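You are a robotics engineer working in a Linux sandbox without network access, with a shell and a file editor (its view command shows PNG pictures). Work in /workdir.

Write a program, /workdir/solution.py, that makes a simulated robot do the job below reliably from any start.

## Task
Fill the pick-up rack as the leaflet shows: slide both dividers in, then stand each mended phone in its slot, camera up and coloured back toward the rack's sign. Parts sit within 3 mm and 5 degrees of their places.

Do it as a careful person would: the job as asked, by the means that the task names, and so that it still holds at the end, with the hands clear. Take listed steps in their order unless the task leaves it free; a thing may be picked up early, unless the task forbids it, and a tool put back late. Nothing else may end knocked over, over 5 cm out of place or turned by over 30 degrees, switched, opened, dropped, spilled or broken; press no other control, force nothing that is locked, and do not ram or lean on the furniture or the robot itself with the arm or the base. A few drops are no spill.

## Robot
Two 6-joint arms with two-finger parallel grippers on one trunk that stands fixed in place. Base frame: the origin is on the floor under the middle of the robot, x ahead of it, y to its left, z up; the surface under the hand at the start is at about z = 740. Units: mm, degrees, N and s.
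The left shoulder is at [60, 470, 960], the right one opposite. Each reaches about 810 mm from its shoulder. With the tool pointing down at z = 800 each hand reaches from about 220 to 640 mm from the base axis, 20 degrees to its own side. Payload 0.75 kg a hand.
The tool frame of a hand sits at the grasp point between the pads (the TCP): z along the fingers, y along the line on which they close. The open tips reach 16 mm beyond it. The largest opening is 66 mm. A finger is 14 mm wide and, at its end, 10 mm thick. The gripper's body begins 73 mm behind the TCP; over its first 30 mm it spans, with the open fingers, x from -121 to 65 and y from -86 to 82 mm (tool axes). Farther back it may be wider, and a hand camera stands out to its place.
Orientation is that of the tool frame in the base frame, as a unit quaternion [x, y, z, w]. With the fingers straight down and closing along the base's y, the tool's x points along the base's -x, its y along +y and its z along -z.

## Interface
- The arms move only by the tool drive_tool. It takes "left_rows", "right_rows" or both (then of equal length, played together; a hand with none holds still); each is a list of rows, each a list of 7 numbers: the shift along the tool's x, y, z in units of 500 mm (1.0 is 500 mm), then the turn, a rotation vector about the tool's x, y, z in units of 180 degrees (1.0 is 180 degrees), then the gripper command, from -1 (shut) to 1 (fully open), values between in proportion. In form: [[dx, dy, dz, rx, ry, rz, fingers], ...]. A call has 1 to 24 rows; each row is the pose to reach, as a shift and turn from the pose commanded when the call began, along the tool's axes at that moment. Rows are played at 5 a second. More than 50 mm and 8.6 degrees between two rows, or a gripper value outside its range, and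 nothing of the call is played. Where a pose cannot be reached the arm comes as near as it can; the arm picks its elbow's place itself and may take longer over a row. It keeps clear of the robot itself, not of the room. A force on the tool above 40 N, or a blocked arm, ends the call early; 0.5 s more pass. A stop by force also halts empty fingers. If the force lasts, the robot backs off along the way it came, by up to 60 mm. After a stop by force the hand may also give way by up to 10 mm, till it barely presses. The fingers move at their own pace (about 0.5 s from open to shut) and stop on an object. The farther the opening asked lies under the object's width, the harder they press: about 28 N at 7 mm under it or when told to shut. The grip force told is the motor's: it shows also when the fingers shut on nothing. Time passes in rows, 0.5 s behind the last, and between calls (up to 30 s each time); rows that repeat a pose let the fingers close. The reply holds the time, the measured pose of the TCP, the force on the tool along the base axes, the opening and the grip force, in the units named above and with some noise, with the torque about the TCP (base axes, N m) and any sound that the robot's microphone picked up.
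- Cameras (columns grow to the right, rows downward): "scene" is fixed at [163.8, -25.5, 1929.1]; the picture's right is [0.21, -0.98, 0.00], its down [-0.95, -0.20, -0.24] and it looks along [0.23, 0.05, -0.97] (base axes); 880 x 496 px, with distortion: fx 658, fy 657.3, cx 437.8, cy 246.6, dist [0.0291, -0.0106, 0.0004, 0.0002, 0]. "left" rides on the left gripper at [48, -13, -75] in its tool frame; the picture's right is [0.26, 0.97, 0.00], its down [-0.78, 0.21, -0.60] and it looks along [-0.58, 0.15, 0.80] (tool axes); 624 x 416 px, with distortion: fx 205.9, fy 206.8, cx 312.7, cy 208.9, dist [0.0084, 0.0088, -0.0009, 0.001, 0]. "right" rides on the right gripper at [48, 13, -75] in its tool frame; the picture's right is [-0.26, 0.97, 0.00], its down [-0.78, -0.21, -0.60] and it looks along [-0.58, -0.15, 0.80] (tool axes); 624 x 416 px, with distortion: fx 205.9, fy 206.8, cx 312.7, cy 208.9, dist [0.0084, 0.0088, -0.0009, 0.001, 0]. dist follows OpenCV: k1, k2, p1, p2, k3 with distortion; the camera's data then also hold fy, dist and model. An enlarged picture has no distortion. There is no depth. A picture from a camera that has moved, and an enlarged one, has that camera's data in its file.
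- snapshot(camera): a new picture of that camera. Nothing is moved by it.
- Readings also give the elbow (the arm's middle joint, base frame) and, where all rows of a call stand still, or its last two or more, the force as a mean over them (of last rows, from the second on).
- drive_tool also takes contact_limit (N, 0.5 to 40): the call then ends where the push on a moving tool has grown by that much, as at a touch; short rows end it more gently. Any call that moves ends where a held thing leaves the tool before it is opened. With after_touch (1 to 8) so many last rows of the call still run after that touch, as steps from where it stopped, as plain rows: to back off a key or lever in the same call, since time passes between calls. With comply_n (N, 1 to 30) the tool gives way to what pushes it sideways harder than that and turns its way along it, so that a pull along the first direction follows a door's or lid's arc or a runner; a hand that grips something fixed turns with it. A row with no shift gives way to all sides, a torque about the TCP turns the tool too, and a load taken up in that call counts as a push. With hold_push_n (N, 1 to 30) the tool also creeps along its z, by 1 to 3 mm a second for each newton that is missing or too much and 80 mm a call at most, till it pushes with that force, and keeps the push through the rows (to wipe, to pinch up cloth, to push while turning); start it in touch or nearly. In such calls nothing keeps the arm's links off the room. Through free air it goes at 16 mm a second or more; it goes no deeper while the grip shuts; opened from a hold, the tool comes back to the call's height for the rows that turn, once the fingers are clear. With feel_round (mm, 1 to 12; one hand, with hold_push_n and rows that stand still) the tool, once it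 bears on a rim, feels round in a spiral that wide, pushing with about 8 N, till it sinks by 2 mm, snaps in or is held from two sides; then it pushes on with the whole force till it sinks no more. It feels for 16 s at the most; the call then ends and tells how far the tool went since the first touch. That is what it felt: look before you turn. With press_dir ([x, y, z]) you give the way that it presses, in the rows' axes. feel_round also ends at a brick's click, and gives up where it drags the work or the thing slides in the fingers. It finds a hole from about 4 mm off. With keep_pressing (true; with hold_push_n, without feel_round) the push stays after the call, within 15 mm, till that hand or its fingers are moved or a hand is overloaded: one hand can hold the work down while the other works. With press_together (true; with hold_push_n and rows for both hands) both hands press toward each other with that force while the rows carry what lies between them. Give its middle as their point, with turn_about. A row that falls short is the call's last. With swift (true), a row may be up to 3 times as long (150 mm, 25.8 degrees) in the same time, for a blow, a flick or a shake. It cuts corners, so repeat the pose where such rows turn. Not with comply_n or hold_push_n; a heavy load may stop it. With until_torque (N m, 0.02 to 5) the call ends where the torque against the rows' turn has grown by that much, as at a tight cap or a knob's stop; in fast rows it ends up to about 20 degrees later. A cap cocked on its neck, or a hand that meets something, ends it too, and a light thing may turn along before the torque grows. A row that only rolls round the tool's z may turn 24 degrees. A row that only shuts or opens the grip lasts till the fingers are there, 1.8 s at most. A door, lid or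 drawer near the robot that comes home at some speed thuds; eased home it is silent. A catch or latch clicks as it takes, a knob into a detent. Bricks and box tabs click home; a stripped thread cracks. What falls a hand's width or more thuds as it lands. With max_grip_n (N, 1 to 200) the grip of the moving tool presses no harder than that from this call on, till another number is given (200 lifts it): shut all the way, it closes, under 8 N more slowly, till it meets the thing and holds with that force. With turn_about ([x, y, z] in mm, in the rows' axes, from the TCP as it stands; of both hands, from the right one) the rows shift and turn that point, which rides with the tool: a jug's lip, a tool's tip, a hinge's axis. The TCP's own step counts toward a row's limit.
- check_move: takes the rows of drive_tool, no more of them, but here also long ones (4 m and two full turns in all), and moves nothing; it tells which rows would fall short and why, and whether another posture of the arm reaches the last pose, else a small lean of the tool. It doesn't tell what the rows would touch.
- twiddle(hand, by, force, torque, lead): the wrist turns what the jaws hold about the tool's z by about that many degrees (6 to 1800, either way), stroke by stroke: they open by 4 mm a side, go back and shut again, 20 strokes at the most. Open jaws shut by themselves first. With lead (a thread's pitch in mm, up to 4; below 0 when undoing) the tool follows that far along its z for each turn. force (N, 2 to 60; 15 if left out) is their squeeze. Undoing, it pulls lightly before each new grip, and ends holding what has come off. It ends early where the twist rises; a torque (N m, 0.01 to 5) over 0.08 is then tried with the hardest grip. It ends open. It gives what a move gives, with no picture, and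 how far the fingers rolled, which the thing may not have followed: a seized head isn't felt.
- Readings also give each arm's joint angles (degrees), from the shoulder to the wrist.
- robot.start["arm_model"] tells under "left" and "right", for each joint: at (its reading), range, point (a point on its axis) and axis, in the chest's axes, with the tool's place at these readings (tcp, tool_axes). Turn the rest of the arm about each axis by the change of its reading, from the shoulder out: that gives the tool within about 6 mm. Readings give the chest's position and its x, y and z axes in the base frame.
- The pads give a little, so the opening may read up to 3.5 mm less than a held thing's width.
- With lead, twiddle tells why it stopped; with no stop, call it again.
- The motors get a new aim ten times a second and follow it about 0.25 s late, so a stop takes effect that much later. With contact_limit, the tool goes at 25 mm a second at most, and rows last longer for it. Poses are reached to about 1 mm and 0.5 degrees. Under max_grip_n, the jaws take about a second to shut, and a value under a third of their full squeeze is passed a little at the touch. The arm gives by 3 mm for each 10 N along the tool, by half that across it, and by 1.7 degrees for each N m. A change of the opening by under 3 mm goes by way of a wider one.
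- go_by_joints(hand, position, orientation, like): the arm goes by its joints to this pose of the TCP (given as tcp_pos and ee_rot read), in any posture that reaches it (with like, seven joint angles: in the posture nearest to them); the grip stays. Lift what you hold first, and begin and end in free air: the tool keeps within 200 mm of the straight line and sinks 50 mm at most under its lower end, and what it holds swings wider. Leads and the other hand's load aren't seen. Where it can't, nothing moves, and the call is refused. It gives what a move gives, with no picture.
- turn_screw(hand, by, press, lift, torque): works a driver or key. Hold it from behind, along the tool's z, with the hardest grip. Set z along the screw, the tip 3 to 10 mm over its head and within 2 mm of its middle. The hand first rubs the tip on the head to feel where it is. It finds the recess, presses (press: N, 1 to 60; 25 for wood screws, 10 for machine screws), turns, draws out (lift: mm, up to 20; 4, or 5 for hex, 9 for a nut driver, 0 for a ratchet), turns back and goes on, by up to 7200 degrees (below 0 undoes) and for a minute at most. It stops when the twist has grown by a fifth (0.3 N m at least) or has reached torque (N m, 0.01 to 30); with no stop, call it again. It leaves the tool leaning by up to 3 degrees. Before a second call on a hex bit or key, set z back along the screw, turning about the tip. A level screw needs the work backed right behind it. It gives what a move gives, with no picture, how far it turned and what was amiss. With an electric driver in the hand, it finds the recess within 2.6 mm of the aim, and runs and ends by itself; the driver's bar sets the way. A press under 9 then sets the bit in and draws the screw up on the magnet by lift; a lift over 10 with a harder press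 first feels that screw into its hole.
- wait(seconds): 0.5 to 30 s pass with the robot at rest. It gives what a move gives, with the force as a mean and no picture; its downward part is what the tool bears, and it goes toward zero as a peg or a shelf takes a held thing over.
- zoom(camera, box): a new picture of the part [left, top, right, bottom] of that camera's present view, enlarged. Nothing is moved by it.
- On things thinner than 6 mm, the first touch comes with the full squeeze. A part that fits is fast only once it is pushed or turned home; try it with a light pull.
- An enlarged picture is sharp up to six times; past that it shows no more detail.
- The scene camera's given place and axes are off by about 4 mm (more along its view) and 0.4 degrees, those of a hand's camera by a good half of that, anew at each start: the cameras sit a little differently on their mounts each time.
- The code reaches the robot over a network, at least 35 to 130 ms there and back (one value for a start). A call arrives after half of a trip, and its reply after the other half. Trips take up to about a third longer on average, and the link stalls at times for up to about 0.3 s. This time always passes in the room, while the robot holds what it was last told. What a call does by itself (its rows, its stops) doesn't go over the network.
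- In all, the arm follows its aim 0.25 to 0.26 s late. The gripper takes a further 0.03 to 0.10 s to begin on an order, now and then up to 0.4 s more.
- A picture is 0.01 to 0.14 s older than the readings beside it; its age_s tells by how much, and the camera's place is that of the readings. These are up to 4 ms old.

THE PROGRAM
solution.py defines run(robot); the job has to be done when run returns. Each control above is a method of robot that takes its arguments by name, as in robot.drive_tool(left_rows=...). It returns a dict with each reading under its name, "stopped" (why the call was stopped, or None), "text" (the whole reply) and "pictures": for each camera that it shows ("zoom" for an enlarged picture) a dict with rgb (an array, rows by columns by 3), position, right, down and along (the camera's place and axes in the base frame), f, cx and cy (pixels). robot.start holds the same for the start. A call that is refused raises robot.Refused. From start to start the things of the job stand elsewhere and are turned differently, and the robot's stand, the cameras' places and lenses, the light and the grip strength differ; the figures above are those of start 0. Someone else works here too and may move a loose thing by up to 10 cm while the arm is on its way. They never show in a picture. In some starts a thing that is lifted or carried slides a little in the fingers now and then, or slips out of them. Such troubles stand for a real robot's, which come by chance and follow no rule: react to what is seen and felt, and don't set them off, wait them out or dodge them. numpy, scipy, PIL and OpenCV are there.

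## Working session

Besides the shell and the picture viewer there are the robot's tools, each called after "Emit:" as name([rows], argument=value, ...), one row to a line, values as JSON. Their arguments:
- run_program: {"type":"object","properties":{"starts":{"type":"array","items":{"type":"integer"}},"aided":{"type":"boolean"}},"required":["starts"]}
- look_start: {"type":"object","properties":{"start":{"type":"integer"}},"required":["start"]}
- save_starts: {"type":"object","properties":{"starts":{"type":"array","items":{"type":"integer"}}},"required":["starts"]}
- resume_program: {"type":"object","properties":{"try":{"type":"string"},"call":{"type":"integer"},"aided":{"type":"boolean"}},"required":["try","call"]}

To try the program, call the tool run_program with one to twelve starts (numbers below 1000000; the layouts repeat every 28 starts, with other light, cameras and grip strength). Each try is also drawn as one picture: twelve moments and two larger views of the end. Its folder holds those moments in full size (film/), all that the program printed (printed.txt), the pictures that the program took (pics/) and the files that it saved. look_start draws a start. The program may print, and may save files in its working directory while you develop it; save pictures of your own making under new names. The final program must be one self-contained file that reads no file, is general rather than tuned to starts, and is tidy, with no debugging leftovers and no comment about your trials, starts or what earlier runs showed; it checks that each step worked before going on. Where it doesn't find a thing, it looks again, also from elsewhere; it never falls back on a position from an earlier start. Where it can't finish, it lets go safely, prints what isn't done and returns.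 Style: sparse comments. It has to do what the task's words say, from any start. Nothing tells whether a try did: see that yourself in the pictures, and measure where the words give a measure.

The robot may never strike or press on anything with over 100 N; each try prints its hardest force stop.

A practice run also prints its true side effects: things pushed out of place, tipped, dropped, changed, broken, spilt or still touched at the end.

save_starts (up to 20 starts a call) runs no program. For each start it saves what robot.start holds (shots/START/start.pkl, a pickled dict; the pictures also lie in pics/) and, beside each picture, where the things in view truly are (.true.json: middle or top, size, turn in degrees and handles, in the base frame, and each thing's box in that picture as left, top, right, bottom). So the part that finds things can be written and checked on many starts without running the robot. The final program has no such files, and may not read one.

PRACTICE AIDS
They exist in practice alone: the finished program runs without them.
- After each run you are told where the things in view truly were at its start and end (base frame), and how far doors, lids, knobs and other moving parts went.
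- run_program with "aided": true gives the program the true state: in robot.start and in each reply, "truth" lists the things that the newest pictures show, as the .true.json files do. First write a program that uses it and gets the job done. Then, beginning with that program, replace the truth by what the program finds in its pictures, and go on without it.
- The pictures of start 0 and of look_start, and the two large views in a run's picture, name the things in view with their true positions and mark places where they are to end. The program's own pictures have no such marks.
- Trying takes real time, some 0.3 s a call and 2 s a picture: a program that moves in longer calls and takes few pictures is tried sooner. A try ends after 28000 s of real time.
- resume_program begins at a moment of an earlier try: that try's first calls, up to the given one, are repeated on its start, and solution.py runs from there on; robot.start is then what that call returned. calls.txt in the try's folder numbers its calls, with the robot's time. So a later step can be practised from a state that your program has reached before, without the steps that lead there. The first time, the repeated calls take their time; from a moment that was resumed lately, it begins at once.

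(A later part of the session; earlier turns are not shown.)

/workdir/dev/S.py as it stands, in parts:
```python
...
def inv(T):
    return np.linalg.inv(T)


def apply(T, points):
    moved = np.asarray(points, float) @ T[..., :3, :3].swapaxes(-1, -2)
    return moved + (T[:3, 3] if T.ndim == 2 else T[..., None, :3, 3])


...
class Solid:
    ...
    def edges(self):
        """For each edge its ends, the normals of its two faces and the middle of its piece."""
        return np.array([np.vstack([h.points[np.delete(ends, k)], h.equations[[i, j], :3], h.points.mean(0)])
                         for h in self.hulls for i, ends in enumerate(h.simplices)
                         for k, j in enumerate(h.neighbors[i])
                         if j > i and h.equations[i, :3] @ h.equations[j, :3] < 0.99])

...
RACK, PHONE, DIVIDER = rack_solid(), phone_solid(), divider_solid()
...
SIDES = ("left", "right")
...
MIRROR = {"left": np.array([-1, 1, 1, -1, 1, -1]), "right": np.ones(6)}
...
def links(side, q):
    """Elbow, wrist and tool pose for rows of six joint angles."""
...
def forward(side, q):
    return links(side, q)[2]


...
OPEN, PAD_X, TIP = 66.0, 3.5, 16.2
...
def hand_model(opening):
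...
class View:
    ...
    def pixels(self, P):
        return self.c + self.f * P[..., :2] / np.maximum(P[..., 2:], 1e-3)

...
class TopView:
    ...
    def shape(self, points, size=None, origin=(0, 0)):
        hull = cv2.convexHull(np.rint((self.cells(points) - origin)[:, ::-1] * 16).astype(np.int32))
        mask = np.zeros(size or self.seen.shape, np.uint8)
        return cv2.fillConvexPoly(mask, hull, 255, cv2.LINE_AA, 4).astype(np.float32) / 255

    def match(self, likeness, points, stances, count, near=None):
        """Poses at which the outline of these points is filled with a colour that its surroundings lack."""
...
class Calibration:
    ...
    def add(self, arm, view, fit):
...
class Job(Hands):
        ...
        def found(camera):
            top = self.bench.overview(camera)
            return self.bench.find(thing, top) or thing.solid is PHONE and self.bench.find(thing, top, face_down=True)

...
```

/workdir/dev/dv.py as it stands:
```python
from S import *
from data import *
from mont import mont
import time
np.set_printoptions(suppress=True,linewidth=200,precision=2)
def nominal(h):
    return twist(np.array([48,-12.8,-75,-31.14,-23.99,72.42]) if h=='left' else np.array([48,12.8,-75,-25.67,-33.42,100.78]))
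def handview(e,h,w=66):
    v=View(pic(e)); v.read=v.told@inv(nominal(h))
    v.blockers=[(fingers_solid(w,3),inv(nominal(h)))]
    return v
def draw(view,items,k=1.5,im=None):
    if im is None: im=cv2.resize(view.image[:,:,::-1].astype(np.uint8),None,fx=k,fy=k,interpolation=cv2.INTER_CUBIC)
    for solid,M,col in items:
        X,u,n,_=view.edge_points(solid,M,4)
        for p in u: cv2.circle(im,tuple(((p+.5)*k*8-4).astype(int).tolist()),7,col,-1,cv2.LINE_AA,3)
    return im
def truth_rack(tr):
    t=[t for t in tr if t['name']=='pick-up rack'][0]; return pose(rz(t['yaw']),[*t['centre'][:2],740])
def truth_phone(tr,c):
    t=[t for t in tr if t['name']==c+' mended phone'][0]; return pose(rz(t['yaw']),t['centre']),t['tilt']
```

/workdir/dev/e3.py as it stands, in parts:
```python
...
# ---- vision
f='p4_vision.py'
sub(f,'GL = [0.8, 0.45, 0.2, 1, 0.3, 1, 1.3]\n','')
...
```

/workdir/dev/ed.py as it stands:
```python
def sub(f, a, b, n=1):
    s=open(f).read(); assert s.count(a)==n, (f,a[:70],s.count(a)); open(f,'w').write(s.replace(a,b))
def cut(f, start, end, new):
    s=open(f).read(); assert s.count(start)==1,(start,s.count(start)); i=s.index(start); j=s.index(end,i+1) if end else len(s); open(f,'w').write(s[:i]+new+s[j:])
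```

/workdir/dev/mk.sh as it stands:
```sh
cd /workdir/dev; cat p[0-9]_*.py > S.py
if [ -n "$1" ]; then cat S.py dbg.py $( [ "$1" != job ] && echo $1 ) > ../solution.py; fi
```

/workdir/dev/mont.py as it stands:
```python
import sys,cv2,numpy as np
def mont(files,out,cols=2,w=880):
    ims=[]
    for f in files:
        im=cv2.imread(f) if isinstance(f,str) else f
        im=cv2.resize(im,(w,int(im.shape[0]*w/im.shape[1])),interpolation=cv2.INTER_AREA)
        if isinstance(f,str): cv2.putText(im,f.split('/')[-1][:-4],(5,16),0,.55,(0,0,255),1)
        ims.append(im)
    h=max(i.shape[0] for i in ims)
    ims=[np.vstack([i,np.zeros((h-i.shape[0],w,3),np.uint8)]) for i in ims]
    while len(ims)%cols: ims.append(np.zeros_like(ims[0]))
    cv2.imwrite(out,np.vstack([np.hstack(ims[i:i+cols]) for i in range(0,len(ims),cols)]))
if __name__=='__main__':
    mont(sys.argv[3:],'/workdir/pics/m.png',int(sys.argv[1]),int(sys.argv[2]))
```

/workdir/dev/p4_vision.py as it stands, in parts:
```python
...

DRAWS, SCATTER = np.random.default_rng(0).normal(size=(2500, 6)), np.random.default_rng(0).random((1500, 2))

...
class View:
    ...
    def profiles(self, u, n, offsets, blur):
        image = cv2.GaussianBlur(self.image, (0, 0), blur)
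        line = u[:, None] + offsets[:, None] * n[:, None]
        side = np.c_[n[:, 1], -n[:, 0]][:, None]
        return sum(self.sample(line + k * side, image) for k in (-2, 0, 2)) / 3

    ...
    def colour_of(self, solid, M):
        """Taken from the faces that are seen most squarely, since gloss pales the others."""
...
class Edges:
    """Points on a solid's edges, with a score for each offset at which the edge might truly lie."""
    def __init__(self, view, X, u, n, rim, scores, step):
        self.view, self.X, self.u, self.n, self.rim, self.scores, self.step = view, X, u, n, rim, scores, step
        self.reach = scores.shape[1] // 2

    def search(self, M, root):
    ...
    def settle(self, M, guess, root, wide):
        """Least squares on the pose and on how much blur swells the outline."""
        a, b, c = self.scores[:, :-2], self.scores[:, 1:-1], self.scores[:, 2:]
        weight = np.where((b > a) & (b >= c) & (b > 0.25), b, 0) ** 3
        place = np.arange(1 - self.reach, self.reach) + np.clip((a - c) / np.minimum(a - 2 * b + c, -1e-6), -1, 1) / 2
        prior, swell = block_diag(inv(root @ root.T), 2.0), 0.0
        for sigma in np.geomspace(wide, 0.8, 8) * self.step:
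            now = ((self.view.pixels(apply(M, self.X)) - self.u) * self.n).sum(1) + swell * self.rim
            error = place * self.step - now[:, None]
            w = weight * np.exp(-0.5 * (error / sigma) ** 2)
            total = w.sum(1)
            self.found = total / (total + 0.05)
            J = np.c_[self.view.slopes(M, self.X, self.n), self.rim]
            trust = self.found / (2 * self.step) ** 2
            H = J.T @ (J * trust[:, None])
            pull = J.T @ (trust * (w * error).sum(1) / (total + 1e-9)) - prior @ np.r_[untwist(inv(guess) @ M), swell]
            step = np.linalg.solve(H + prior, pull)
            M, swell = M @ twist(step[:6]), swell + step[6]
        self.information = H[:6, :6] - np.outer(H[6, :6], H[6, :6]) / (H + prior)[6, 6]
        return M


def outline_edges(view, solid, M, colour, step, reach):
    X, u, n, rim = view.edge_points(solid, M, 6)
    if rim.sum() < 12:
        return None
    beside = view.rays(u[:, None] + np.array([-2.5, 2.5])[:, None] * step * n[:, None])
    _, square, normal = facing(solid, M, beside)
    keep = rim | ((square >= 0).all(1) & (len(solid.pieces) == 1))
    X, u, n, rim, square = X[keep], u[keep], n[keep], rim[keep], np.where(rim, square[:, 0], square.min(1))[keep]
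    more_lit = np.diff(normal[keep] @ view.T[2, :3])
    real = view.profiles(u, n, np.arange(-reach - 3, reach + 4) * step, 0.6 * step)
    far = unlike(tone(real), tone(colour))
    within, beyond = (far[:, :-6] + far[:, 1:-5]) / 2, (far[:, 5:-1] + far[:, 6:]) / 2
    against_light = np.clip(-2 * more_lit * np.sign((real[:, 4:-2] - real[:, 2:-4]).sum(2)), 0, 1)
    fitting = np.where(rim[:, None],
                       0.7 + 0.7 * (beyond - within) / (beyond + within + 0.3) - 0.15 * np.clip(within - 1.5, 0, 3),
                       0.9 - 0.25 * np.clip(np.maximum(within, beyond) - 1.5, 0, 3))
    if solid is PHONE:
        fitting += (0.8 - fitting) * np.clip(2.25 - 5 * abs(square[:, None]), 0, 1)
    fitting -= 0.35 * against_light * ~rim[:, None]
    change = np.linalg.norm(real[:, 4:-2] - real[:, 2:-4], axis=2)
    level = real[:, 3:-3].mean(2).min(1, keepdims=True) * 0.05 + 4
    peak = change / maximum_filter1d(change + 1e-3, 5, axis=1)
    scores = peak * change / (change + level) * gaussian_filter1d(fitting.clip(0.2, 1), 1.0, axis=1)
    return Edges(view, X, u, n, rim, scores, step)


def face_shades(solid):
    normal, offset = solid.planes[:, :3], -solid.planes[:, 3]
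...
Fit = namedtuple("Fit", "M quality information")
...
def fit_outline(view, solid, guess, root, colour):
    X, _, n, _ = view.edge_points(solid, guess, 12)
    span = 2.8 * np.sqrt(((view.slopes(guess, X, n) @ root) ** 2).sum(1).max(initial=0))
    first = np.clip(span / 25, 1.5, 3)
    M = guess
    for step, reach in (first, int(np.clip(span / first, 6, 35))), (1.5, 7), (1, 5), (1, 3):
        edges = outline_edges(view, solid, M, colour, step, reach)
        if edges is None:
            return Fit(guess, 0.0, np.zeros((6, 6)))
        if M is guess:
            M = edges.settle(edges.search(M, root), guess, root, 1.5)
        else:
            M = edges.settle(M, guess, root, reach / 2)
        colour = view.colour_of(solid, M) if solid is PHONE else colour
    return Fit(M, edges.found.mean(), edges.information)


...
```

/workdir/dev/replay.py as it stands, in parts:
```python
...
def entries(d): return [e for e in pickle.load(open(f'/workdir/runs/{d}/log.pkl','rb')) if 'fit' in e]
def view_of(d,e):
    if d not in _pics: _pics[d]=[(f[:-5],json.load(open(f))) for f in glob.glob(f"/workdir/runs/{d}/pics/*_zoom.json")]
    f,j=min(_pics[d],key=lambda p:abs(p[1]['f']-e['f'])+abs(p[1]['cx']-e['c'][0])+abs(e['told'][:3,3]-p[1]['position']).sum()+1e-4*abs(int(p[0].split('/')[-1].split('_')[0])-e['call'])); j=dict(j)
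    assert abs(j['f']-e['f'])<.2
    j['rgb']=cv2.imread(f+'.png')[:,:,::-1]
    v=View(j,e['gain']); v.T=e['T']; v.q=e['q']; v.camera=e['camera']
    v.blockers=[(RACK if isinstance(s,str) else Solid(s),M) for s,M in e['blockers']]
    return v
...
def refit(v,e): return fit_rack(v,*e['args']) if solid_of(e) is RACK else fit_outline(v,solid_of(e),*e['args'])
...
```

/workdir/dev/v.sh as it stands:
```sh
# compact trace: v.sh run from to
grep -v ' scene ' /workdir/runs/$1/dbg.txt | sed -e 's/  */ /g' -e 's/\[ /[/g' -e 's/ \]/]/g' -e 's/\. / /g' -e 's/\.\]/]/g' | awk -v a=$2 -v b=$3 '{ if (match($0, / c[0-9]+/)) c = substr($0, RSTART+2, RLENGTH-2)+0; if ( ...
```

```bash
cd /workdir/dev; sh v.sh 018_start0 407 522 135 | grep -v -E '^ f[0-9]+ c[0-9]+ (left|right) black phone q 0.[0-3]' | grep -v 'line c4[0-3]' | head -80
```

```text
 grip c407 left 66.0 w 65.5 0.2
 go c407-409 left at [693 372.2 807.4] q [-15 48 78 63 23 96] off [1.1 -0.7 -0.1 0.2 0.3 0.6] w 65.5
 f225 c410 left black phone q 0.89 col 0.3 plain 0.99 end 2.95 d [-4.9 6.6 -13.8 0.8 1.2 -0.1] err [0.3 8.6 -5] yaw 0.1 (tilt 0/0)
 grip c410 left 66.0 w 65.5 0.0
 go c410-412 left at [700.5 377.8 799.2] q [-14 50 76 63 24 -84] off [-0.4 3.2 -0 -0.7 0.3 -0.4] w 65.5
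 f226 c413 left black phone q 0.80 col 0.2 plain 0.98 end 3.38 d [-0.8 0.8 -0.3 -0.4 -0.3 -0.2] err [0.9 9.6 -5.2] yaw -0.0 (tilt 0/0)
 f227 c415 left black phone q 0.61 col 1.8 plain 0.97 end 3.89 d [0.5 0.1 -0.1 0.1 0.1 0] err [1.1 9.1 -5.3] yaw -0.0 (tilt 0/0)
 f228 c415 left black phone q 0.61 col 1.8 plain 0.97 end 3.89 d [0.5 0.2 -0.1 0.1 0.1 0] err [1.2 9.2 -5.4] yaw -0.0 (tilt 0/0)
 grip c418 left 0 w 58.1 27.9
 HOLD left wide tip [0 -13.1 0.5] dir [-0 7.5 -6.7] q [-12 65 54 50 24 -68]
 f229 c420 left black phone q 0.65 col 1.2 d [-0.4 0.3 1.1 0.6 0.3 0.6] err [1.6 9.5 -3.6] yaw 0.6 (tilt 1/0)
 f230 c420 left black phone q 0.65 col 1.2 d [-0.4 0.3 1.2 0.6 0.3 0.6] err [1.6 9.5 -3.5] yaw 0.6 (tilt 1/0)
 > hand_over 420 t 530.1 left
 go c420-423 left at [426.2 9.1 923.5] q [-32 51 76 -99 79 107] off [3.8 5.5 -1.5 -0.5 0.6 0.6] w 58.1
 f231 c424 left black phone q 0.64 col 1.1 d [-0.1 -0 1.1 0.6 -0 0.2] err [4 2.3 -0.2] yaw 0.7 (tilt 45/44)
 f232 c424 left black phone q 0.64 col 1.1 d [-0.1 -0.1 1.1 0.6 -0 0.2] err [4 2.4 -0.1] yaw 0.7 (tilt 45/44)
 grip c425 right 66.0 w 65.8 0.1
 go c425-427 right at [400.5 -125.5 956.5] q [29 21 128 130 68 -139] off [-0.2 -1.1 -1 0.4 0.1 -0.2] w 65.8
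 f233 c428 right black phone q 0.80 col 3.0 d [0.7 -2.8 -0.9 -0.3 0.1 -0.6] err [2 5.3 -2.3] yaw 0.3 (tilt 45/44)
 f234 c430 right black phone q 0.77 col 3.5 d [-0.4 1.4 -0.6 -0.2 0.4 0.1] err [2 3.8 -2] yaw 0.6 (tilt 44/44)
 grip c434 right 0 w 58.4 28.1
 HOLD right wide final tip [0 39.9 5.5] dir [-0 -7.6 6.4] q [37 28 116 136 62 -140]
 grip c435 left 66.0 w 66.1 0.1
 f235 c437 right black phone q 0.74 col 3.7 d [0.2 -0.6 -0.7 0 -0.2 0.4] err [1.9 5.2 -1.5] yaw 0.7 (tilt 44/44)
 f236 c437 right black phone q 0.73 col 3.7 d [0.2 -0.6 -1 -0.1 0.1 0.4] err [1.8 5 -1.7] yaw 0.9 (tilt 44/44)
 > insert 437 t 561.0 black phone
 go c437-439 left at [290 700 1030] q [45 -7 103 -3 83 -1] off [3 -4.9 -0.5 0.8 0.1 -0.4] w 66.1
 go c439-441 right at [587.4 -130.3 964.5] q [42 40 58 -36 61 58] off [2.6 -1.1 1.4 0.2 0.6 -0.3] w 58.4
 f237 c442 right black phone q 0.48 col 3.7 d [0.8 -0.7 -1.8 0.4 1.1 1.1] err [2.2 6 -1.5] yaw 2.5 (tilt 89/90)
 f238 c442 right black phone q 0.84 col 0.5 d [0.3 -2.1 -1.4 -0.2 0.2 0.6] err [2.5 5.4 -2.9] yaw 1.6 (tilt 90/90)
 f239 c443 right rack q 0.90 d [0.2 1.3 0.1 0 0.1 0.1] err [2.1 5.3 0.6] yaw 0.3 (tilt 0/0)
 line c444 right off [1.3 0.8 -0.5 0.1 0.3 -0.2] F [4.6 3.1 5.6] w 58.4 foot [0.4 1.9 63.7]
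 line c445 right off [3 -0.3 2.9 0.1 0.1 -0.1] F [20.8 20.1 -0.8] w 58.4 foot [-0.7 0.5 60.1]
 line c446 right off [-0.9 1.6 -0.4 -0.3 -0 0.2] F [3.1 3.8 5.7] w 58.4 foot [2.3 -0.5 49.1]
 line c447 right off [-0.6 1.3 -0.1 -0.1 0 0.3] F [3.8 4.6 5.4] w 58.4 foot [1.9 -0.4 40.7]
 line c448 right off [0.1 1.1 0.1 -0.3 -0.1 0.1] F [2.5 3.1 6.4] w 58.4 foot [1.7 -0.2 5.9]
 > seat 448 t 581.1 black phone
Trying again: the black phone lies askew in the right hand.
 > recover 449 t 581.1
 line c450 right off [4.4 -0.4 3.7 -0.1 0.6 0.4] F [-0.3 -0.7 -10.6] w 58.4 foot [1.7 2 75.5]
 go c450-451 right at [310 13 973.7] q [62 35 55 0 84 58] off [-0.8 1.4 1 -0.6 -0 -0.1] w 58.4
 > insert 457 t 587.4 black phone
 go c457-458 right at [588.1 -130.1 966.3] q [42 40 57 -36 61 58] off [1.1 1.1 -1.5 -0.6 0.1 0.5] w 58.4
 f248 c459 right black phone q 0.79 col 3.7 d [-0.1 1.4 0.7 -0.1 -0.3 -0.1] err [2.8 5.6 -0.5] yaw 0.9 (tilt 90/90)
 f249 c459 right black phone q 0.85 col 0.4 d [-0 -0 0.2 -0.1 -0.3 -0.1] err [2.3 5.7 -1.9] yaw 0.8 (tilt 90/90)
 f250 c460 right rack q 0.87 d [0.9 0.4 0.7 -0.3 0 0] err [2.6 5.9 1.2] yaw 0.2 (tilt 0/0)
 line c461 right off [-0.1 -0.2 0.1 0.3 -0.2 -0.2] F [3 3.2 5.4] w 58.4 foot [-0.9 -0.5 64.2]
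 line c462 right off [-0.2 -0.1 -0.6 0.2 -0.2 -0.2] F [3 4.5 5.5] w 58.4 foot [-0.7 -0.2 48.8]
 line c463 right off [-0.7 0.7 -1.4 0.1 -0.1 0] F [2.1 3.8 5.7] w 58.4 foot [0.5 0.2 41.7]
 line c464 right off [-3.4 0.6 -1 -0.1 -0.3 -0.2] F [2.9 3.9 5.9] w 58.4 foot [0.5 -2.7 8.9]
 > seat 464 t 599.4 black phone
Trying again: the black phone lies askew in the right hand.
 > recover 465 t 599.4
 line c466 right off [3.9 -0.8 2.3 0.5 0.4 -0.2] F [0.3 -0.7 -10.3] w 58.4 foot [-1.5 -0.7 76.9]
 go c466-467 right at [310 13 973.7] q [62 35 54 -0 85 57] off [-0.9 0.7 0.3 0.2 -0.3 -0.3] w 58.4
 > insert 473 t 606.1 black phone
 go c473-474 right at [587.9 -130.2 966.6] q [42 39 57 -35 62 57] off [-1.5 -1.1 -4.4 -0.2 0.3 0.3] w 58.6
 f259 c475 right black phone q 0.79 col 3.7 d [-0.4 -2.4 -0.7 0.6 -0.2 -0.5] err [2.9 4.8 -1.1] yaw -0.1 (tilt 89/91)
 f260 c475 right black phone q 0.80 col 3.7 d [-0.4 -2.5 -0.5 0.7 -0.3 -0.5] err [3.1 4.8 -1.3] yaw -0.2 (tilt 89/91)
 f261 c476 right rack q 0.89 d [-0.1 -0.2 1.2 -0.3 0.1 0] err [3 5 1.7] yaw 0.2 (tilt 0/0)
 line c477 right off [-1.3 -1.5 -0.2 0.2 -0 0] F [2.8 2.9 5.4] w 58.6 foot [-1.8 -0.9 65.2]
 line c478 right off [0.8 0.1 2.6 0.3 0 0.2] F [4.3 2.8 4.4] w 58.6 foot [-0 -1 45.7]
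 line c479 right off [0.1 1.7 -0.4 -0.1 0.1 0.1] F [4 3.8 4.9] w 58.6 foot [2.1 0.6 40.5]
 line c480 right off [1.3 2.1 1.3 -0.2 -0 0.2] F [3.2 3.7 4.9] w 58.6 foot [2.7 0.2 4.1]
 > seat 480 t 618.3 black phone
Trying again: the black phone lies askew in the right hand.
 > recover 481 t 618.3
 line c482 right off [5.6 -0.4 6.7 0.4 0.4 -0.3] F [0.6 0.4 -10.9] w 58.6 foot [1.1 0.5 72.5]
 go c482-483 right at [310 13 973.7] q [62 35 54 -1 85 59] off [-0.1 1 1.3 0.4 -0.5 -0.1] w 58.6
 > insert 489 t 624.8 black phone
 go c489-490 right at [588.2 -130.3 968.6] q [42 39 57 -36 60 58] off [1.6 0.5 1.7 -0.3 0.5 0.3] w 58.6
 f270 c491 right black phone q 0.79 col 3.8 d [-0.4 -2.4 -0.6 0.6 -0.3 -0.5] err [3.5 5.6 -0.8] yaw 0.1 (tilt 90/91)
 f271 c491 right black phone q 0.84 col 0.6 d [-0.4 -4 -1.4 1.1 -0 -0.4] err [2.7 5.7 -2.3] yaw 0.4 (tilt 89/91)
 f272 c492 right rack q 0.88 d [0.3 -0.7 1.2 -0.4 0.1 -0.1] err [3.6 5.3 1.7] yaw 0.1 (tilt 0/0)
 line c493 right off [-0.6 -2.3 1.5 0.2 0.2 -0.1] F [3.7 2.9 5] w 58.6 foot [-2.8 -1 63.4]
 line c494 right off [-0.7 -0.6 0.2 0.2 0.1 -0.1] F [4.7 4 4.6] w 58.6 foot [-1 -0.4 48.5]
 line c495 right off [-0.7 -0.7 -0.1 0.1 0.1 -0.1] F [3.5 4.1 5] w 58.6 foot [-1.1 -0.4 40.7]
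 line c496 right off [-1.4 -0.5 -0.4 0.2 -0 -0.2] F [3.2 3.2 3.9] w 58.6 foot [-1.2 -1 7.2]
 > seat 496 t 637.1 black phone
Trying again: the black phone lies askew in the right hand.
```

```bash
cd /workdir/dev; cat > t66.py <<'E'
from replay import *
for d,c,side in ('018_start6',583,'left'),('018_start4',583,'right'),('018_start4',153,'right'),('018_start0',417,'left'):
    log=pickle.load(open(f'/workdir/runs/{d}/log.pkl','rb'))
    r=[x for x in log if 'reply' in x and x['call']==c][0]['reply']; q=np.delete(r[side+'_joint angles'],2)*MIRROR[side]
    e=[x for x in log if 'fit' in x and x['call']<c and x['camera']==side][-1]
    lens=inv(forward(side,e['q']))@e['told']
    tool=e['T']@inv(lens)@inv(forward(side,e['q']))@forward(side,q)
    h=hand_model(66); P=apply(tool,h.body); k=P[:,2].argmin()
    print(d,'x axis',tool[:3,0],'tip',apply(tool,[PAD_X,0,TIP]),'lowest body',P[k],h.body[k], 'wrist',links(side,q)[1])
E
python3 t66.py; sh v.sh 018_start0 448 449 150; sh v.sh 018_start0 497 522 120 | grep -v -E ' f[0-9]+ ' | head -30; cd ../runs/018_start0; python3 ../../dev/mont.py 4 390 f237_c442.jpg f238_c442.jpg f240_c449.jpg f241_c449.jpg
```

```text
018_start6 x axis [ 0.63 -0.17  0.76] tip [533.95 -42.06 767.98] lowest body [370.2  -32.44 742.5 ] [-120.   32.  -90.] wrist [363.68  -3.04 905.51]
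018_start4 x axis [ 0.67 -0.01  0.74] tip [575.25 -40.55 762.5 ] lowest body [415.11  -2.41 741.17] [-120.  -32.  -90.] wrist [408.87 -29.84 904.58]
018_start4 x axis [-0.17  0.65  0.74] tip [ 300.39 -406.12  747.6 ] lowest body [ 372.07 -554.4   726.88] [-120.   32.  -90.] wrist [ 342.36 -565.03  889.05]
018_start0 x axis [-0.65 -0.16 -0.74] tip [758.54 392.06 738.58] lowest body [663.38 338.73 748.95] [ 66. -29. -69.] wrist [607.93 355.53 887.94]
 line c448 right off [0.1 1.1 0.1 -0.3 -0.1 0.1] F [2.5 3.1 6.4] w 58.4 foot [1.7 -0.2 5.9]
 > seat 448 t 581.1 black phone
 f240 c449 right black phone q 0.00 col 5.6 d [-0 0 0 -0 0 -0] err [2.1 5.5 -2.6] yaw 1.3 (tilt 90/90)
 f241 c449 right black phone q 0.00 col 5.6 d [-0 0 0 -0 0 -0] err [2.1 5.5 -2.6] yaw 1.3 (tilt 90/90)
Trying again: the black phone lies askew in the right hand.
 > recover 449 t 581.1
Trying again: the black phone lies askew in the right hand.
 > recover 497 t 637.1
 line c498 right off [4.4 -1.7 4.2 0.5 0.3 -0.1] F [0.7 -0.1 -11] w 58.6 foot [-4 -0.2 75.2]
 go c498-499 right at [310 13 973.7] q [62 35 55 -1 85 59] off [-1.8 0.1 1 0.2 -0.7 0.1] w 58.6
 > insert 505 t 643.2 black phone
 go c505-506 right at [588.4 -130.3 970.2] q [42 39 57 -37 61 58] off [1 0.7 -0.2 -0.1 0.4 0] w 58.6
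 line c509 right off [2.4 -0.6 -0.1 0.2 -0.1 0.1] F [-19.1 -16.9 -4.3] w 58.6 foot [-0.8 1.8 62.8]
 line c510 right off [0.1 0.4 -0.3 0.3 0.2 0.1] F [-21.6 -19 -5.7] w 58.6 foot [0.1 0.6 64.4]
 line c511 right off [0.5 -1 0.1 0 -0.1 -0.2] F [2.5 4.3 5.4] w 58.6 foot [-1.3 0.2 47.8]
 line c512 right off [-0.1 -1.1 -0.8 0 -0.1 -0] F [2.9 3.4 5.7] w 58.6 foot [-1.2 0.2 40.9]
 line c513 right off [0.6 -1.3 0.3 0.1 -0.2 -0.1] F [3.3 3.3 4.7] w 58.6 foot [-1.6 -0.1 5.4]
 > seat 513 t 656.6 black phone
Leaving it for later: the black phone lies askew in the right hand.
 line c515 right off [1.3 0.3 2.5 -0.1 0.3 -0.5] F [-0.7 -0.7 -9.3] w 58.6 foot [-1.9 -0.2 78.5]
 go c515-516 right at [310 13 973.7] q [62 35 56 -0 85 54] off [-0.1 -2.2 -0.2 0.1 -0 0.2] w 58.6
 > put_back 516 t 663.2 right
 go c516-518 right at [415 -289.9 819.4] q [6 24 122 69 49 62] off [2.1 5.3 -0.7 -0.5 0.1 -1.1] w 58.6
 line c519 right off [2.3 4 -1.9 -0.6 0.2 -0.1] F [-10.8 -2.9 5.8] w 58.6 foot [-58.1 122.3 -11.9]
 MOVED c520 black mended phone [437.0, -233.0, 762.0] -21.0 -> [435.0, -234.0, 744.0] -20.0 tilt 180
 grip c520 right 66.0 w 66.0 0.1
 line c521 right off [0.6 0.8 -1.8 -0.1 0.2 -0.6] F [12.1 2.2 -11] w 66.0
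 > recover 521 t 674.4
 grip c521 right 66.0 w 66.0 0.1
 line c522 right off [1 -0.2 -0.4 0 -0.2 -0.6] F [11.1 0 -10.6] w 66.0
 go c522-523 right at [290 -700 1030] q [-44 -6 103 -2 85 -2] off [-0.6 0.4 -2 0.1 -0.3 0] w 66.0
 > pick 534 t 679.4 pink phone
```

View /workdir/pics/m.png

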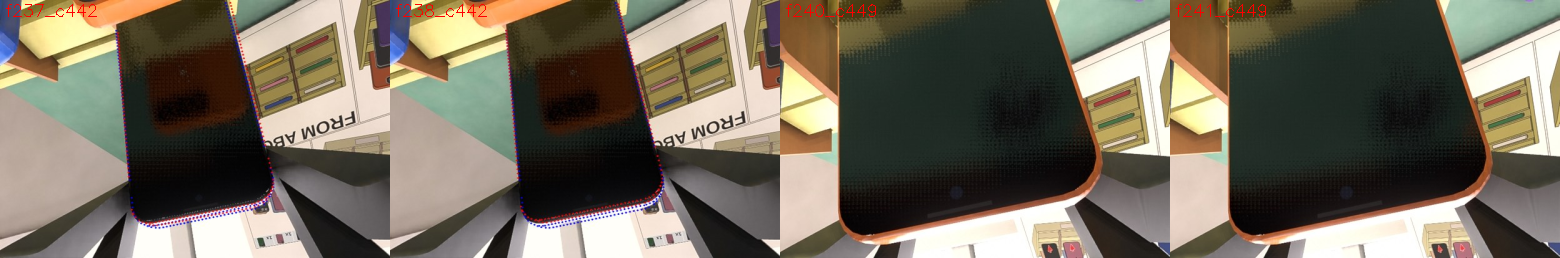

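```bash
cd /workdir; ls runs/002_start0/pics | head -40; ls runs/003_start0/pics | head -30
```

```text
000_left.json
000_left.png
000_right.json
000_right.png
000_scene.json
000_scene.png
001_zoom.json
001_zoom.png
002_zoom.json
002_zoom.png
003_zoom.json
003_zoom.png
004_zoom.json
004_zoom.png
005_zoom.json
005_zoom.png
006_zoom.json
006_zoom.png
007_zoom.json
007_zoom.png
008_zoom.json
008_zoom.png
009_zoom.json
009_zoom.png
000_left.json
000_left.png
000_right.json
000_right.png
000_scene.json
000_scene.png
003_zoom.json
003_zoom.png
004_zoom.json
004_zoom.png
007_zoom.json
007_zoom.png
008_right.json
008_right.png
011_zoom.json
011_zoom.png
014_zoom.json
014_zoom.png
016_zoom.json
016_zoom.png
019_zoom.json
019_zoom.png
021_right.json
021_right.png
022_zoom.json
022_zoom.png
024_right.json
024_right.png
025_zoom.json
025_zoom.png
```

```bash
cd /workdir; python3 dev/mont.py 4 390 runs/003_start0/pics/0{03,04,07,11,14,16,19,22}_zoom.png
```

```text
(no output)
```

View /workdir/pics/m.png

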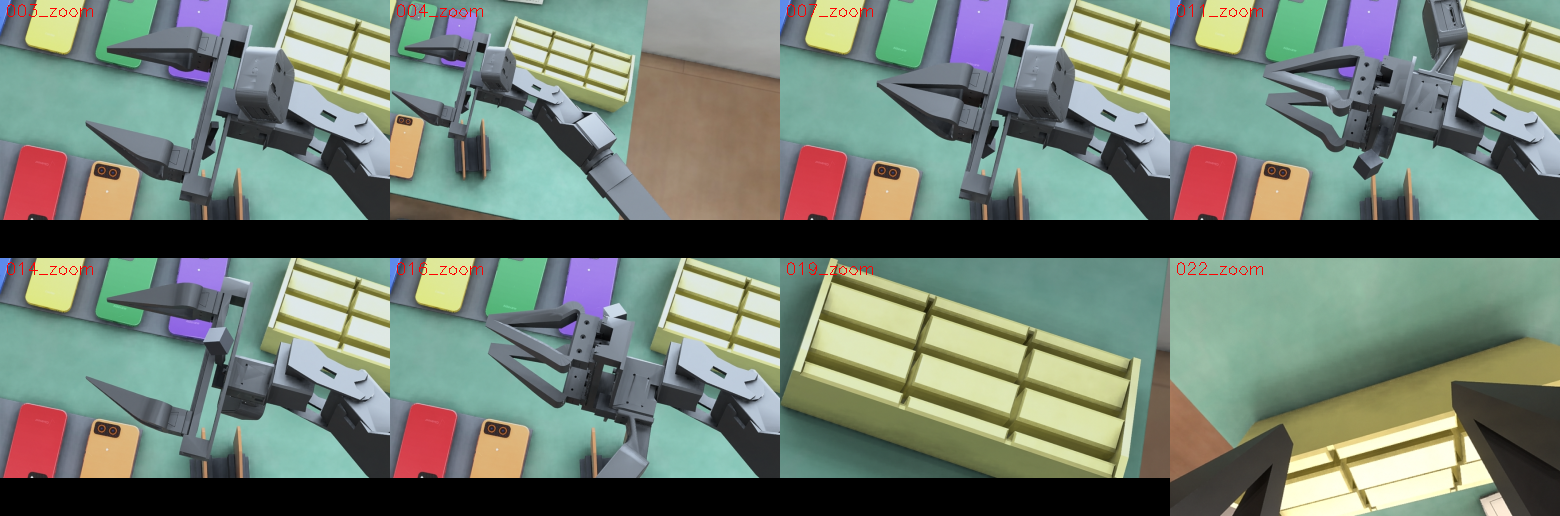

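```bash
cd /workdir; python3 dev/mont.py 3 520 runs/002_start0/pics/00[1-6]_zoom.png
```

```text
(no output)
```

View /workdir/pics/m.png

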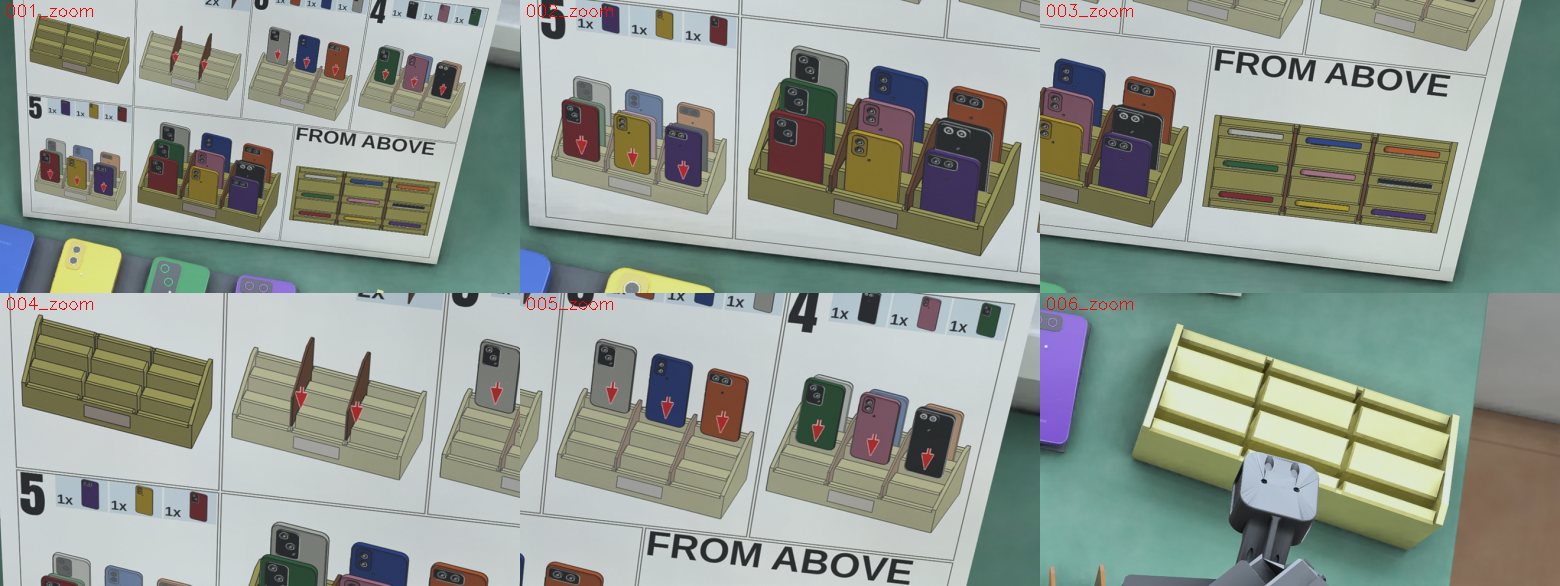

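```bash
cd /workdir/dev; mkdir -p old/v7; cp p*.py old/v7/; cat > t67.py <<'E'
# replays logged hand-camera outline fits (true and false ones) and compares qualities and errors
from replay import *
import re,sys,multiprocessing as mp,collections,glob
def collect(runs):
    cases=[]
    for d in runs:
        es={e['n']:e for e in entries(d)}; mode=''; seen=set(); mine=[]
        for l in open(f'/workdir/runs/{d}/dbg.txt'):
            if l.startswith(' > '): mode=l.split()[1]
            m=re.match(r'  f(\d+) c\d+ (left|right) (\w+ (phone|divider)) q (\S+) col \S+( plain)?.*d \[.*?\] err \[(.*?)\] yaw (\S+) \(tilt (\d+)/(\d+)',l)
            if not m: continue
            e=es[int(m.group(1))]; err=np.array([float(x) for x in m.group(7).split()])
            mid=[0,0,52*(m.group(4)=='divider')]
            if m.group(4)=='divider' and abs(float(m.group(8)))>90: continue
            e['mid']=mid; e['true']=apply(e['T']@e['fit'][0],mid)-err; e['d']=d; e['name']=m.group(3); e['err']=err
            t=int(m.group(10)); e['tilt']=min(t,180-t)
            g=e['T']@e['args'][0]; e['off']=np.linalg.norm(apply(g,mid)-e['true'])
            first=(e['call'],m.group(3)) not in seen; seen.add((e['call'],m.group(3)))
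            e['cat']=m.group(4)+' '+mode+(' lying' if m.group(6) else '')
            if e['off']>25 or abs(np.degrees(np.arccos(min(1,abs(g[2,2]))))-e['tilt'])>25: e['cat']='false'
            elif not first: continue
            mine.append(e)
        for side in SIDES:
            E=[e for e in mine if e['camera']==side and e['cat']!='false']
            if E:
                m=np.median([e['err'] for e in E],0)
                for e in mine:
                    if e['camera']==side: e['true']=e['true']+m
        cases+=mine
    return cases
def one(e):
    v=view_of(e['d'],e); f=refit(v,e); T=e['T']@f.M
    return [f.quality,np.linalg.norm(apply(T,e['mid'])-e['true']),abs(np.degrees(np.arccos(min(1,abs(T[2,2]))))-e['tilt']),v.f/f.M[2,3]]
if __name__=='__main__':
    try: cases=pickle.load(open('c67.pkl','rb'))
    except FileNotFoundError:
        cases=collect([x.split('/')[-1] for x in sorted(glob.glob('/workdir/runs/018_*'))])
        by=collections.defaultdict(list)
        for e in cases: by[e['cat']].append(e)
        cases=sum([v[::max(1,len(v)//110)] for k,v in by.items() if len(v)>12],[]); pickle.dump(cases,open('c67.pkl','wb'))
    R=np.array(mp.Pool(2).map(one,cases,8)); pickle.dump(R,open('r67_%s.pkl'%sys.argv[1],'wb'))
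    for cat in sorted({e['cat'] for e in cases}):
        r=R[[i for i,e in enumerate(cases) if e['cat']==cat]]
        if cat=='false': r=r[(r[:,1]>10)|(r[:,2]>12)]; print('false n',len(r),'q 50/90/100',np.percentile(r[:,0],[50,90,97,100])); continue
        print('%-26s n %3d px/mm %4.1f q 0/5/50 %s  err mean %.2f >5: %d  tilt err %.2f >4: %d'%(cat,len(r),np.median(r[:,3]),np.percentile(r[:,0],[0,5,50]),r[:,1].clip(0,6).mean(),(r[:,1]>5).sum(),r[:,2].clip(0,6).mean(),(r[:,2]>4).sum()))
E
sh mk.sh; time python3 t67.py base
```

```text
divider insert             n  29 px/mm  1.8 q 0/5/50 [0.75 0.76 0.82]  err mean 2.34 >5: 3  tilt err 0.48 >4: 0
divider pick               n 116 px/mm  1.9 q 0/5/50 [0.48 0.8  0.88]  err mean 1.95 >5: 1  tilt err 0.34 >4: 0
divider review             n  24 px/mm  1.5 q 0/5/50 [0.76 0.77 0.85]  err mean 2.05 >5: 0  tilt err 0.33 >4: 0
false n 120 q 50/90/100 [0.22 0.41 0.5  0.87]
phone calibrate lying      n  62 px/mm  2.4 q 0/5/50 [0.29 0.82 0.91]  err mean 4.09 >5: 24  tilt err 1.24 >4: 3
phone hand_over            n 132 px/mm  2.9 q 0/5/50 [0.39 0.66 0.87]  err mean 2.21 >5: 6  tilt err 0.49 >4: 0
phone insert               n 117 px/mm  2.9 q 0/5/50 [0.48 0.62 0.8 ]  err mean 2.04 >5: 7  tilt err 0.40 >4: 0
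phone pick                 n 106 px/mm  3.0 q 0/5/50 [0.32 0.6  0.9 ]  err mean 2.00 >5: 3  tilt err 0.48 >4: 0
phone pick lying           n 128 px/mm  2.8 q 0/5/50 [0.33 0.44 0.89]  err mean 2.08 >5: 10  tilt err 0.74 >4: 1
phone seat                 n 152 px/mm  2.9 q 0/5/50 [0.   0.64 0.81]  err mean 2.21 >5: 9  tilt err 0.37 >4: 0
phone straighten           n  54 px/mm  3.1 q 0/5/50 [0.56 0.71 0.8 ]  err mean 2.90 >5: 11  tilt err 0.38 >4: 0
real	1m51.948s
user	3m35.647s
sys	0m3.699s
```

```bash
cd /workdir/dev; cat > t68.py <<'E'
from replay import *
import sys,S
ims=[]
oe=S.outline_edges
def keep(*a):
    keep.e=oe(*a); return keep.e
S.outline_edges=keep
for a in sys.argv[1:]:
    d,ns=a.split(':')
    for e in entries(d):
        if str(e['n']) in ns.split(','):
            v=view_of(d,e); f=refit(v,e); E=keep.e; k=1.3
            im=cv2.resize(v.image[:,:,::-1].astype(np.uint8),None,fx=k,fy=k,interpolation=cv2.INTER_CUBIC)
            u=v.pixels(apply(f.M,E.X))
            for p,g in zip(u,E.found): cv2.circle(im,tuple(((p+.5)*k*8-4).astype(int).tolist()),10,(255*g,0,255*(1-g)),-1,cv2.LINE_AA,3)
            print(d,e['n'],'q %.2f'%f.quality,'n',len(u),'px/mm',np.percentile(v.f/apply(f.M,E.X)[:,2],[0,50,100]),'score',np.percentile(E.scores.max(1),[25,50,75]))
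            ims.append(im)
mont(ims,'/workdir/pics/m.png',2,780)
E
python3 t68.py 018_start6:376 018_start10:321 018_start2:355,212
```

```text
018_start6 376 q 0.44 n 224 px/mm [2.68 6.27 6.74] score [0.73 0.74 0.83]
018_start10 321 q 0.45 n 240 px/mm [2.62 6.59 7.2 ] score [0.65 0.72 0.79]
018_start2 212 q 0.42 n 286 px/mm [ 2.26  9.6  12.55] score [0.51 0.64 0.77]
018_start2 355 q 0.41 n 231 px/mm [3.05 6.57 7.04] score [0.62 0.71 0.79]
```

View /workdir/pics/m.png

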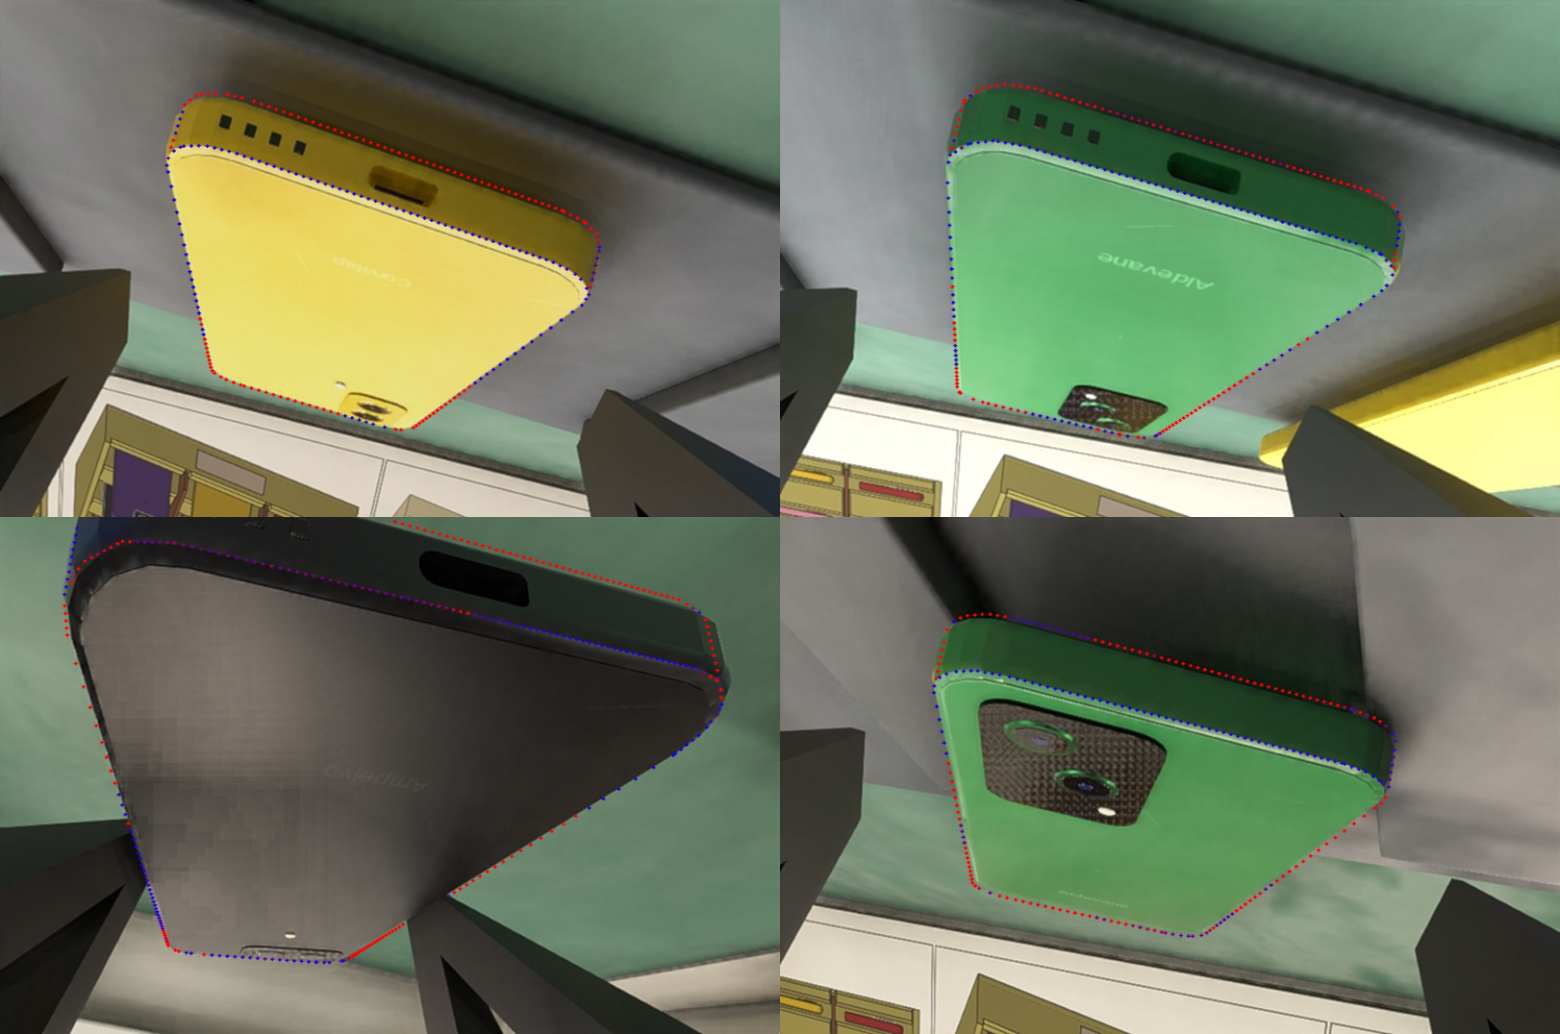

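```bash
cd /workdir/dev; python3 - <<'E'
from ed import *
f='p4_vision.py'
sub(f,'''        line = u[:, None] + offsets[:, None] * n[:, None]
        side = np.c_[n[:, 1], -n[:, 0]][:, None]
''','''        line = u[:, None] + offsets[..., None] * n[:, None]
        side = np.c_[n[:, 1], -n[:, 0]][:, None]
''')
sub(f,'''        self.view, self.X, self.u, self.n, self.rim, self.scores, self.step = view, X, u, n, rim, scores, step
        self.reach = scores.shape[1] // 2
''','''        self.view, self.X, self.u, self.n, self.rim, self.scores = view, X, u, n, rim, scores
        self.step, self.reach = step * np.ones((len(X), 1)), scores.shape[1] // 2
''')
sub(f,'''        for sigma in np.geomspace(wide, 0.8, 8) * self.step:
''','''        for sigma in np.geomspace(wide, 0.8, 8):
''')
sub(f,"np.exp(-0.5 * (error / sigma) ** 2)","np.exp(-0.5 * (error / (sigma * self.step)) ** 2)")
sub(f,"self.found / (2 * self.step) ** 2","self.found / (2 * self.step[:, 0]) ** 2")
sub(f,'''    more_lit = np.diff(normal[keep] @ view.T[2, :3])
    real = view.profiles(u, n, np.arange(-reach - 3, reach + 4) * step, 0.6 * step)
''','''    more_lit = np.diff(normal[keep] @ view.T[2, :3])
    steps = np.maximum(step, FINEST * view.f / apply(M, X)[:, 2:])
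    real = view.profiles(u, n, np.arange(-reach - 3, reach + 4) * steps, 0.6 * step)
''')
sub(f,"    return Edges(view, X, u, n, rim, scores, step)\n\n\ndef face","    return Edges(view, X, u, n, rim, scores, steps)\n\n\ndef face")
sub(f,"DRAWS, SCATTER =","FINEST = float(__import__('os').environ.get('FIN', 0.4))\nDRAWS, SCATTER =")
sub(f,'''        colour = view.colour_of(solid, M) if solid is PHONE else colour
    return Fit(M, edges.found.mean(), edges.information)
''','''        colour = view.colour_of(solid, M) if solid is PHONE else colour
    return Fit(M, np.average(edges.found, weights=1 / edges.step[:, 0]), edges.information)
''')
E
sh mk.sh; FIN=0.35 python3 t67.py a; FIN=0.5 python3 t67.py b
```

```text
divider insert             n  29 px/mm  1.8 q 0/5/50 [0.75 0.76 0.83]  err mean 2.31 >5: 3  tilt err 0.48 >4: 0
divider pick               n 116 px/mm  1.9 q 0/5/50 [0.48 0.8  0.88]  err mean 1.95 >5: 1  tilt err 0.33 >4: 0
divider review             n  24 px/mm  1.5 q 0/5/50 [0.76 0.77 0.85]  err mean 2.05 >5: 0  tilt err 0.33 >4: 0
false n 118 q 50/90/100 [0.23 0.4  0.52 0.73]
phone calibrate lying      n  62 px/mm  2.4 q 0/5/50 [0.29 0.84 0.92]  err mean 4.09 >5: 24  tilt err 1.24 >4: 3
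phone hand_over            n 132 px/mm  2.9 q 0/5/50 [0.54 0.74 0.88]  err mean 2.22 >5: 7  tilt err 0.49 >4: 0
phone insert               n 117 px/mm  2.9 q 0/5/50 [0.56 0.73 0.83]  err mean 2.01 >5: 7  tilt err 0.37 >4: 0
phone pick                 n 106 px/mm  3.0 q 0/5/50 [0.41 0.72 0.9 ]  err mean 1.97 >5: 3  tilt err 0.46 >4: 0
phone pick lying           n 128 px/mm  2.8 q 0/5/50 [0.41 0.74 0.9 ]  err mean 2.09 >5: 10  tilt err 0.75 >4: 4
phone seat                 n 152 px/mm  2.9 q 0/5/50 [0.   0.66 0.83]  err mean 2.18 >5: 7  tilt err 0.36 >4: 0
phone straighten           n  54 px/mm  3.1 q 0/5/50 [0.61 0.75 0.82]  err mean 3.01 >5: 11  tilt err 0.41 >4: 0
divider insert             n  29 px/mm  1.8 q 0/5/50 [0.75 0.77 0.83]  err mean 2.29 >5: 3  tilt err 0.50 >4: 0
divider pick               n 116 px/mm  1.9 q 0/5/50 [0.54 0.8  0.88]  err mean 1.90 >5: 0  tilt err 0.32 >4: 0
divider review             n  24 px/mm  1.5 q 0/5/50 [0.76 0.77 0.85]  err mean 2.05 >5: 0  tilt err 0.32 >4: 0
false n 118 q 50/90/100 [0.24 0.48 0.62 0.92]
phone calibrate lying      n  62 px/mm  2.4 q 0/5/50 [0.6  0.86 0.92]  err mean 4.10 >5: 23  tilt err 1.28 >4: 3
phone hand_over            n 132 px/mm  2.9 q 0/5/50 [0.63 0.77 0.9 ]  err mean 2.24 >5: 7  tilt err 0.49 >4: 0
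phone insert               n 117 px/mm  2.9 q 0/5/50 [0.56 0.76 0.85]  err mean 2.02 >5: 7  tilt err 0.38 >4: 0
phone pick                 n 106 px/mm  3.0 q 0/5/50 [0.39 0.71 0.91]  err mean 1.96 >5: 3  tilt err 0.48 >4: 0
phone pick lying           n 128 px/mm  2.8 q 0/5/50 [0.53 0.76 0.9 ]  err mean 2.12 >5: 10  tilt err 0.78 >4: 2
phone seat                 n 152 px/mm  2.9 q 0/5/50 [0.   0.69 0.84]  err mean 2.12 >5: 9  tilt err 0.36 >4: 1
phone straighten           n  54 px/mm  3.1 q 0/5/50 [0.58 0.78 0.85]  err mean 3.11 >5: 11  tilt err 0.41 >4: 0
```

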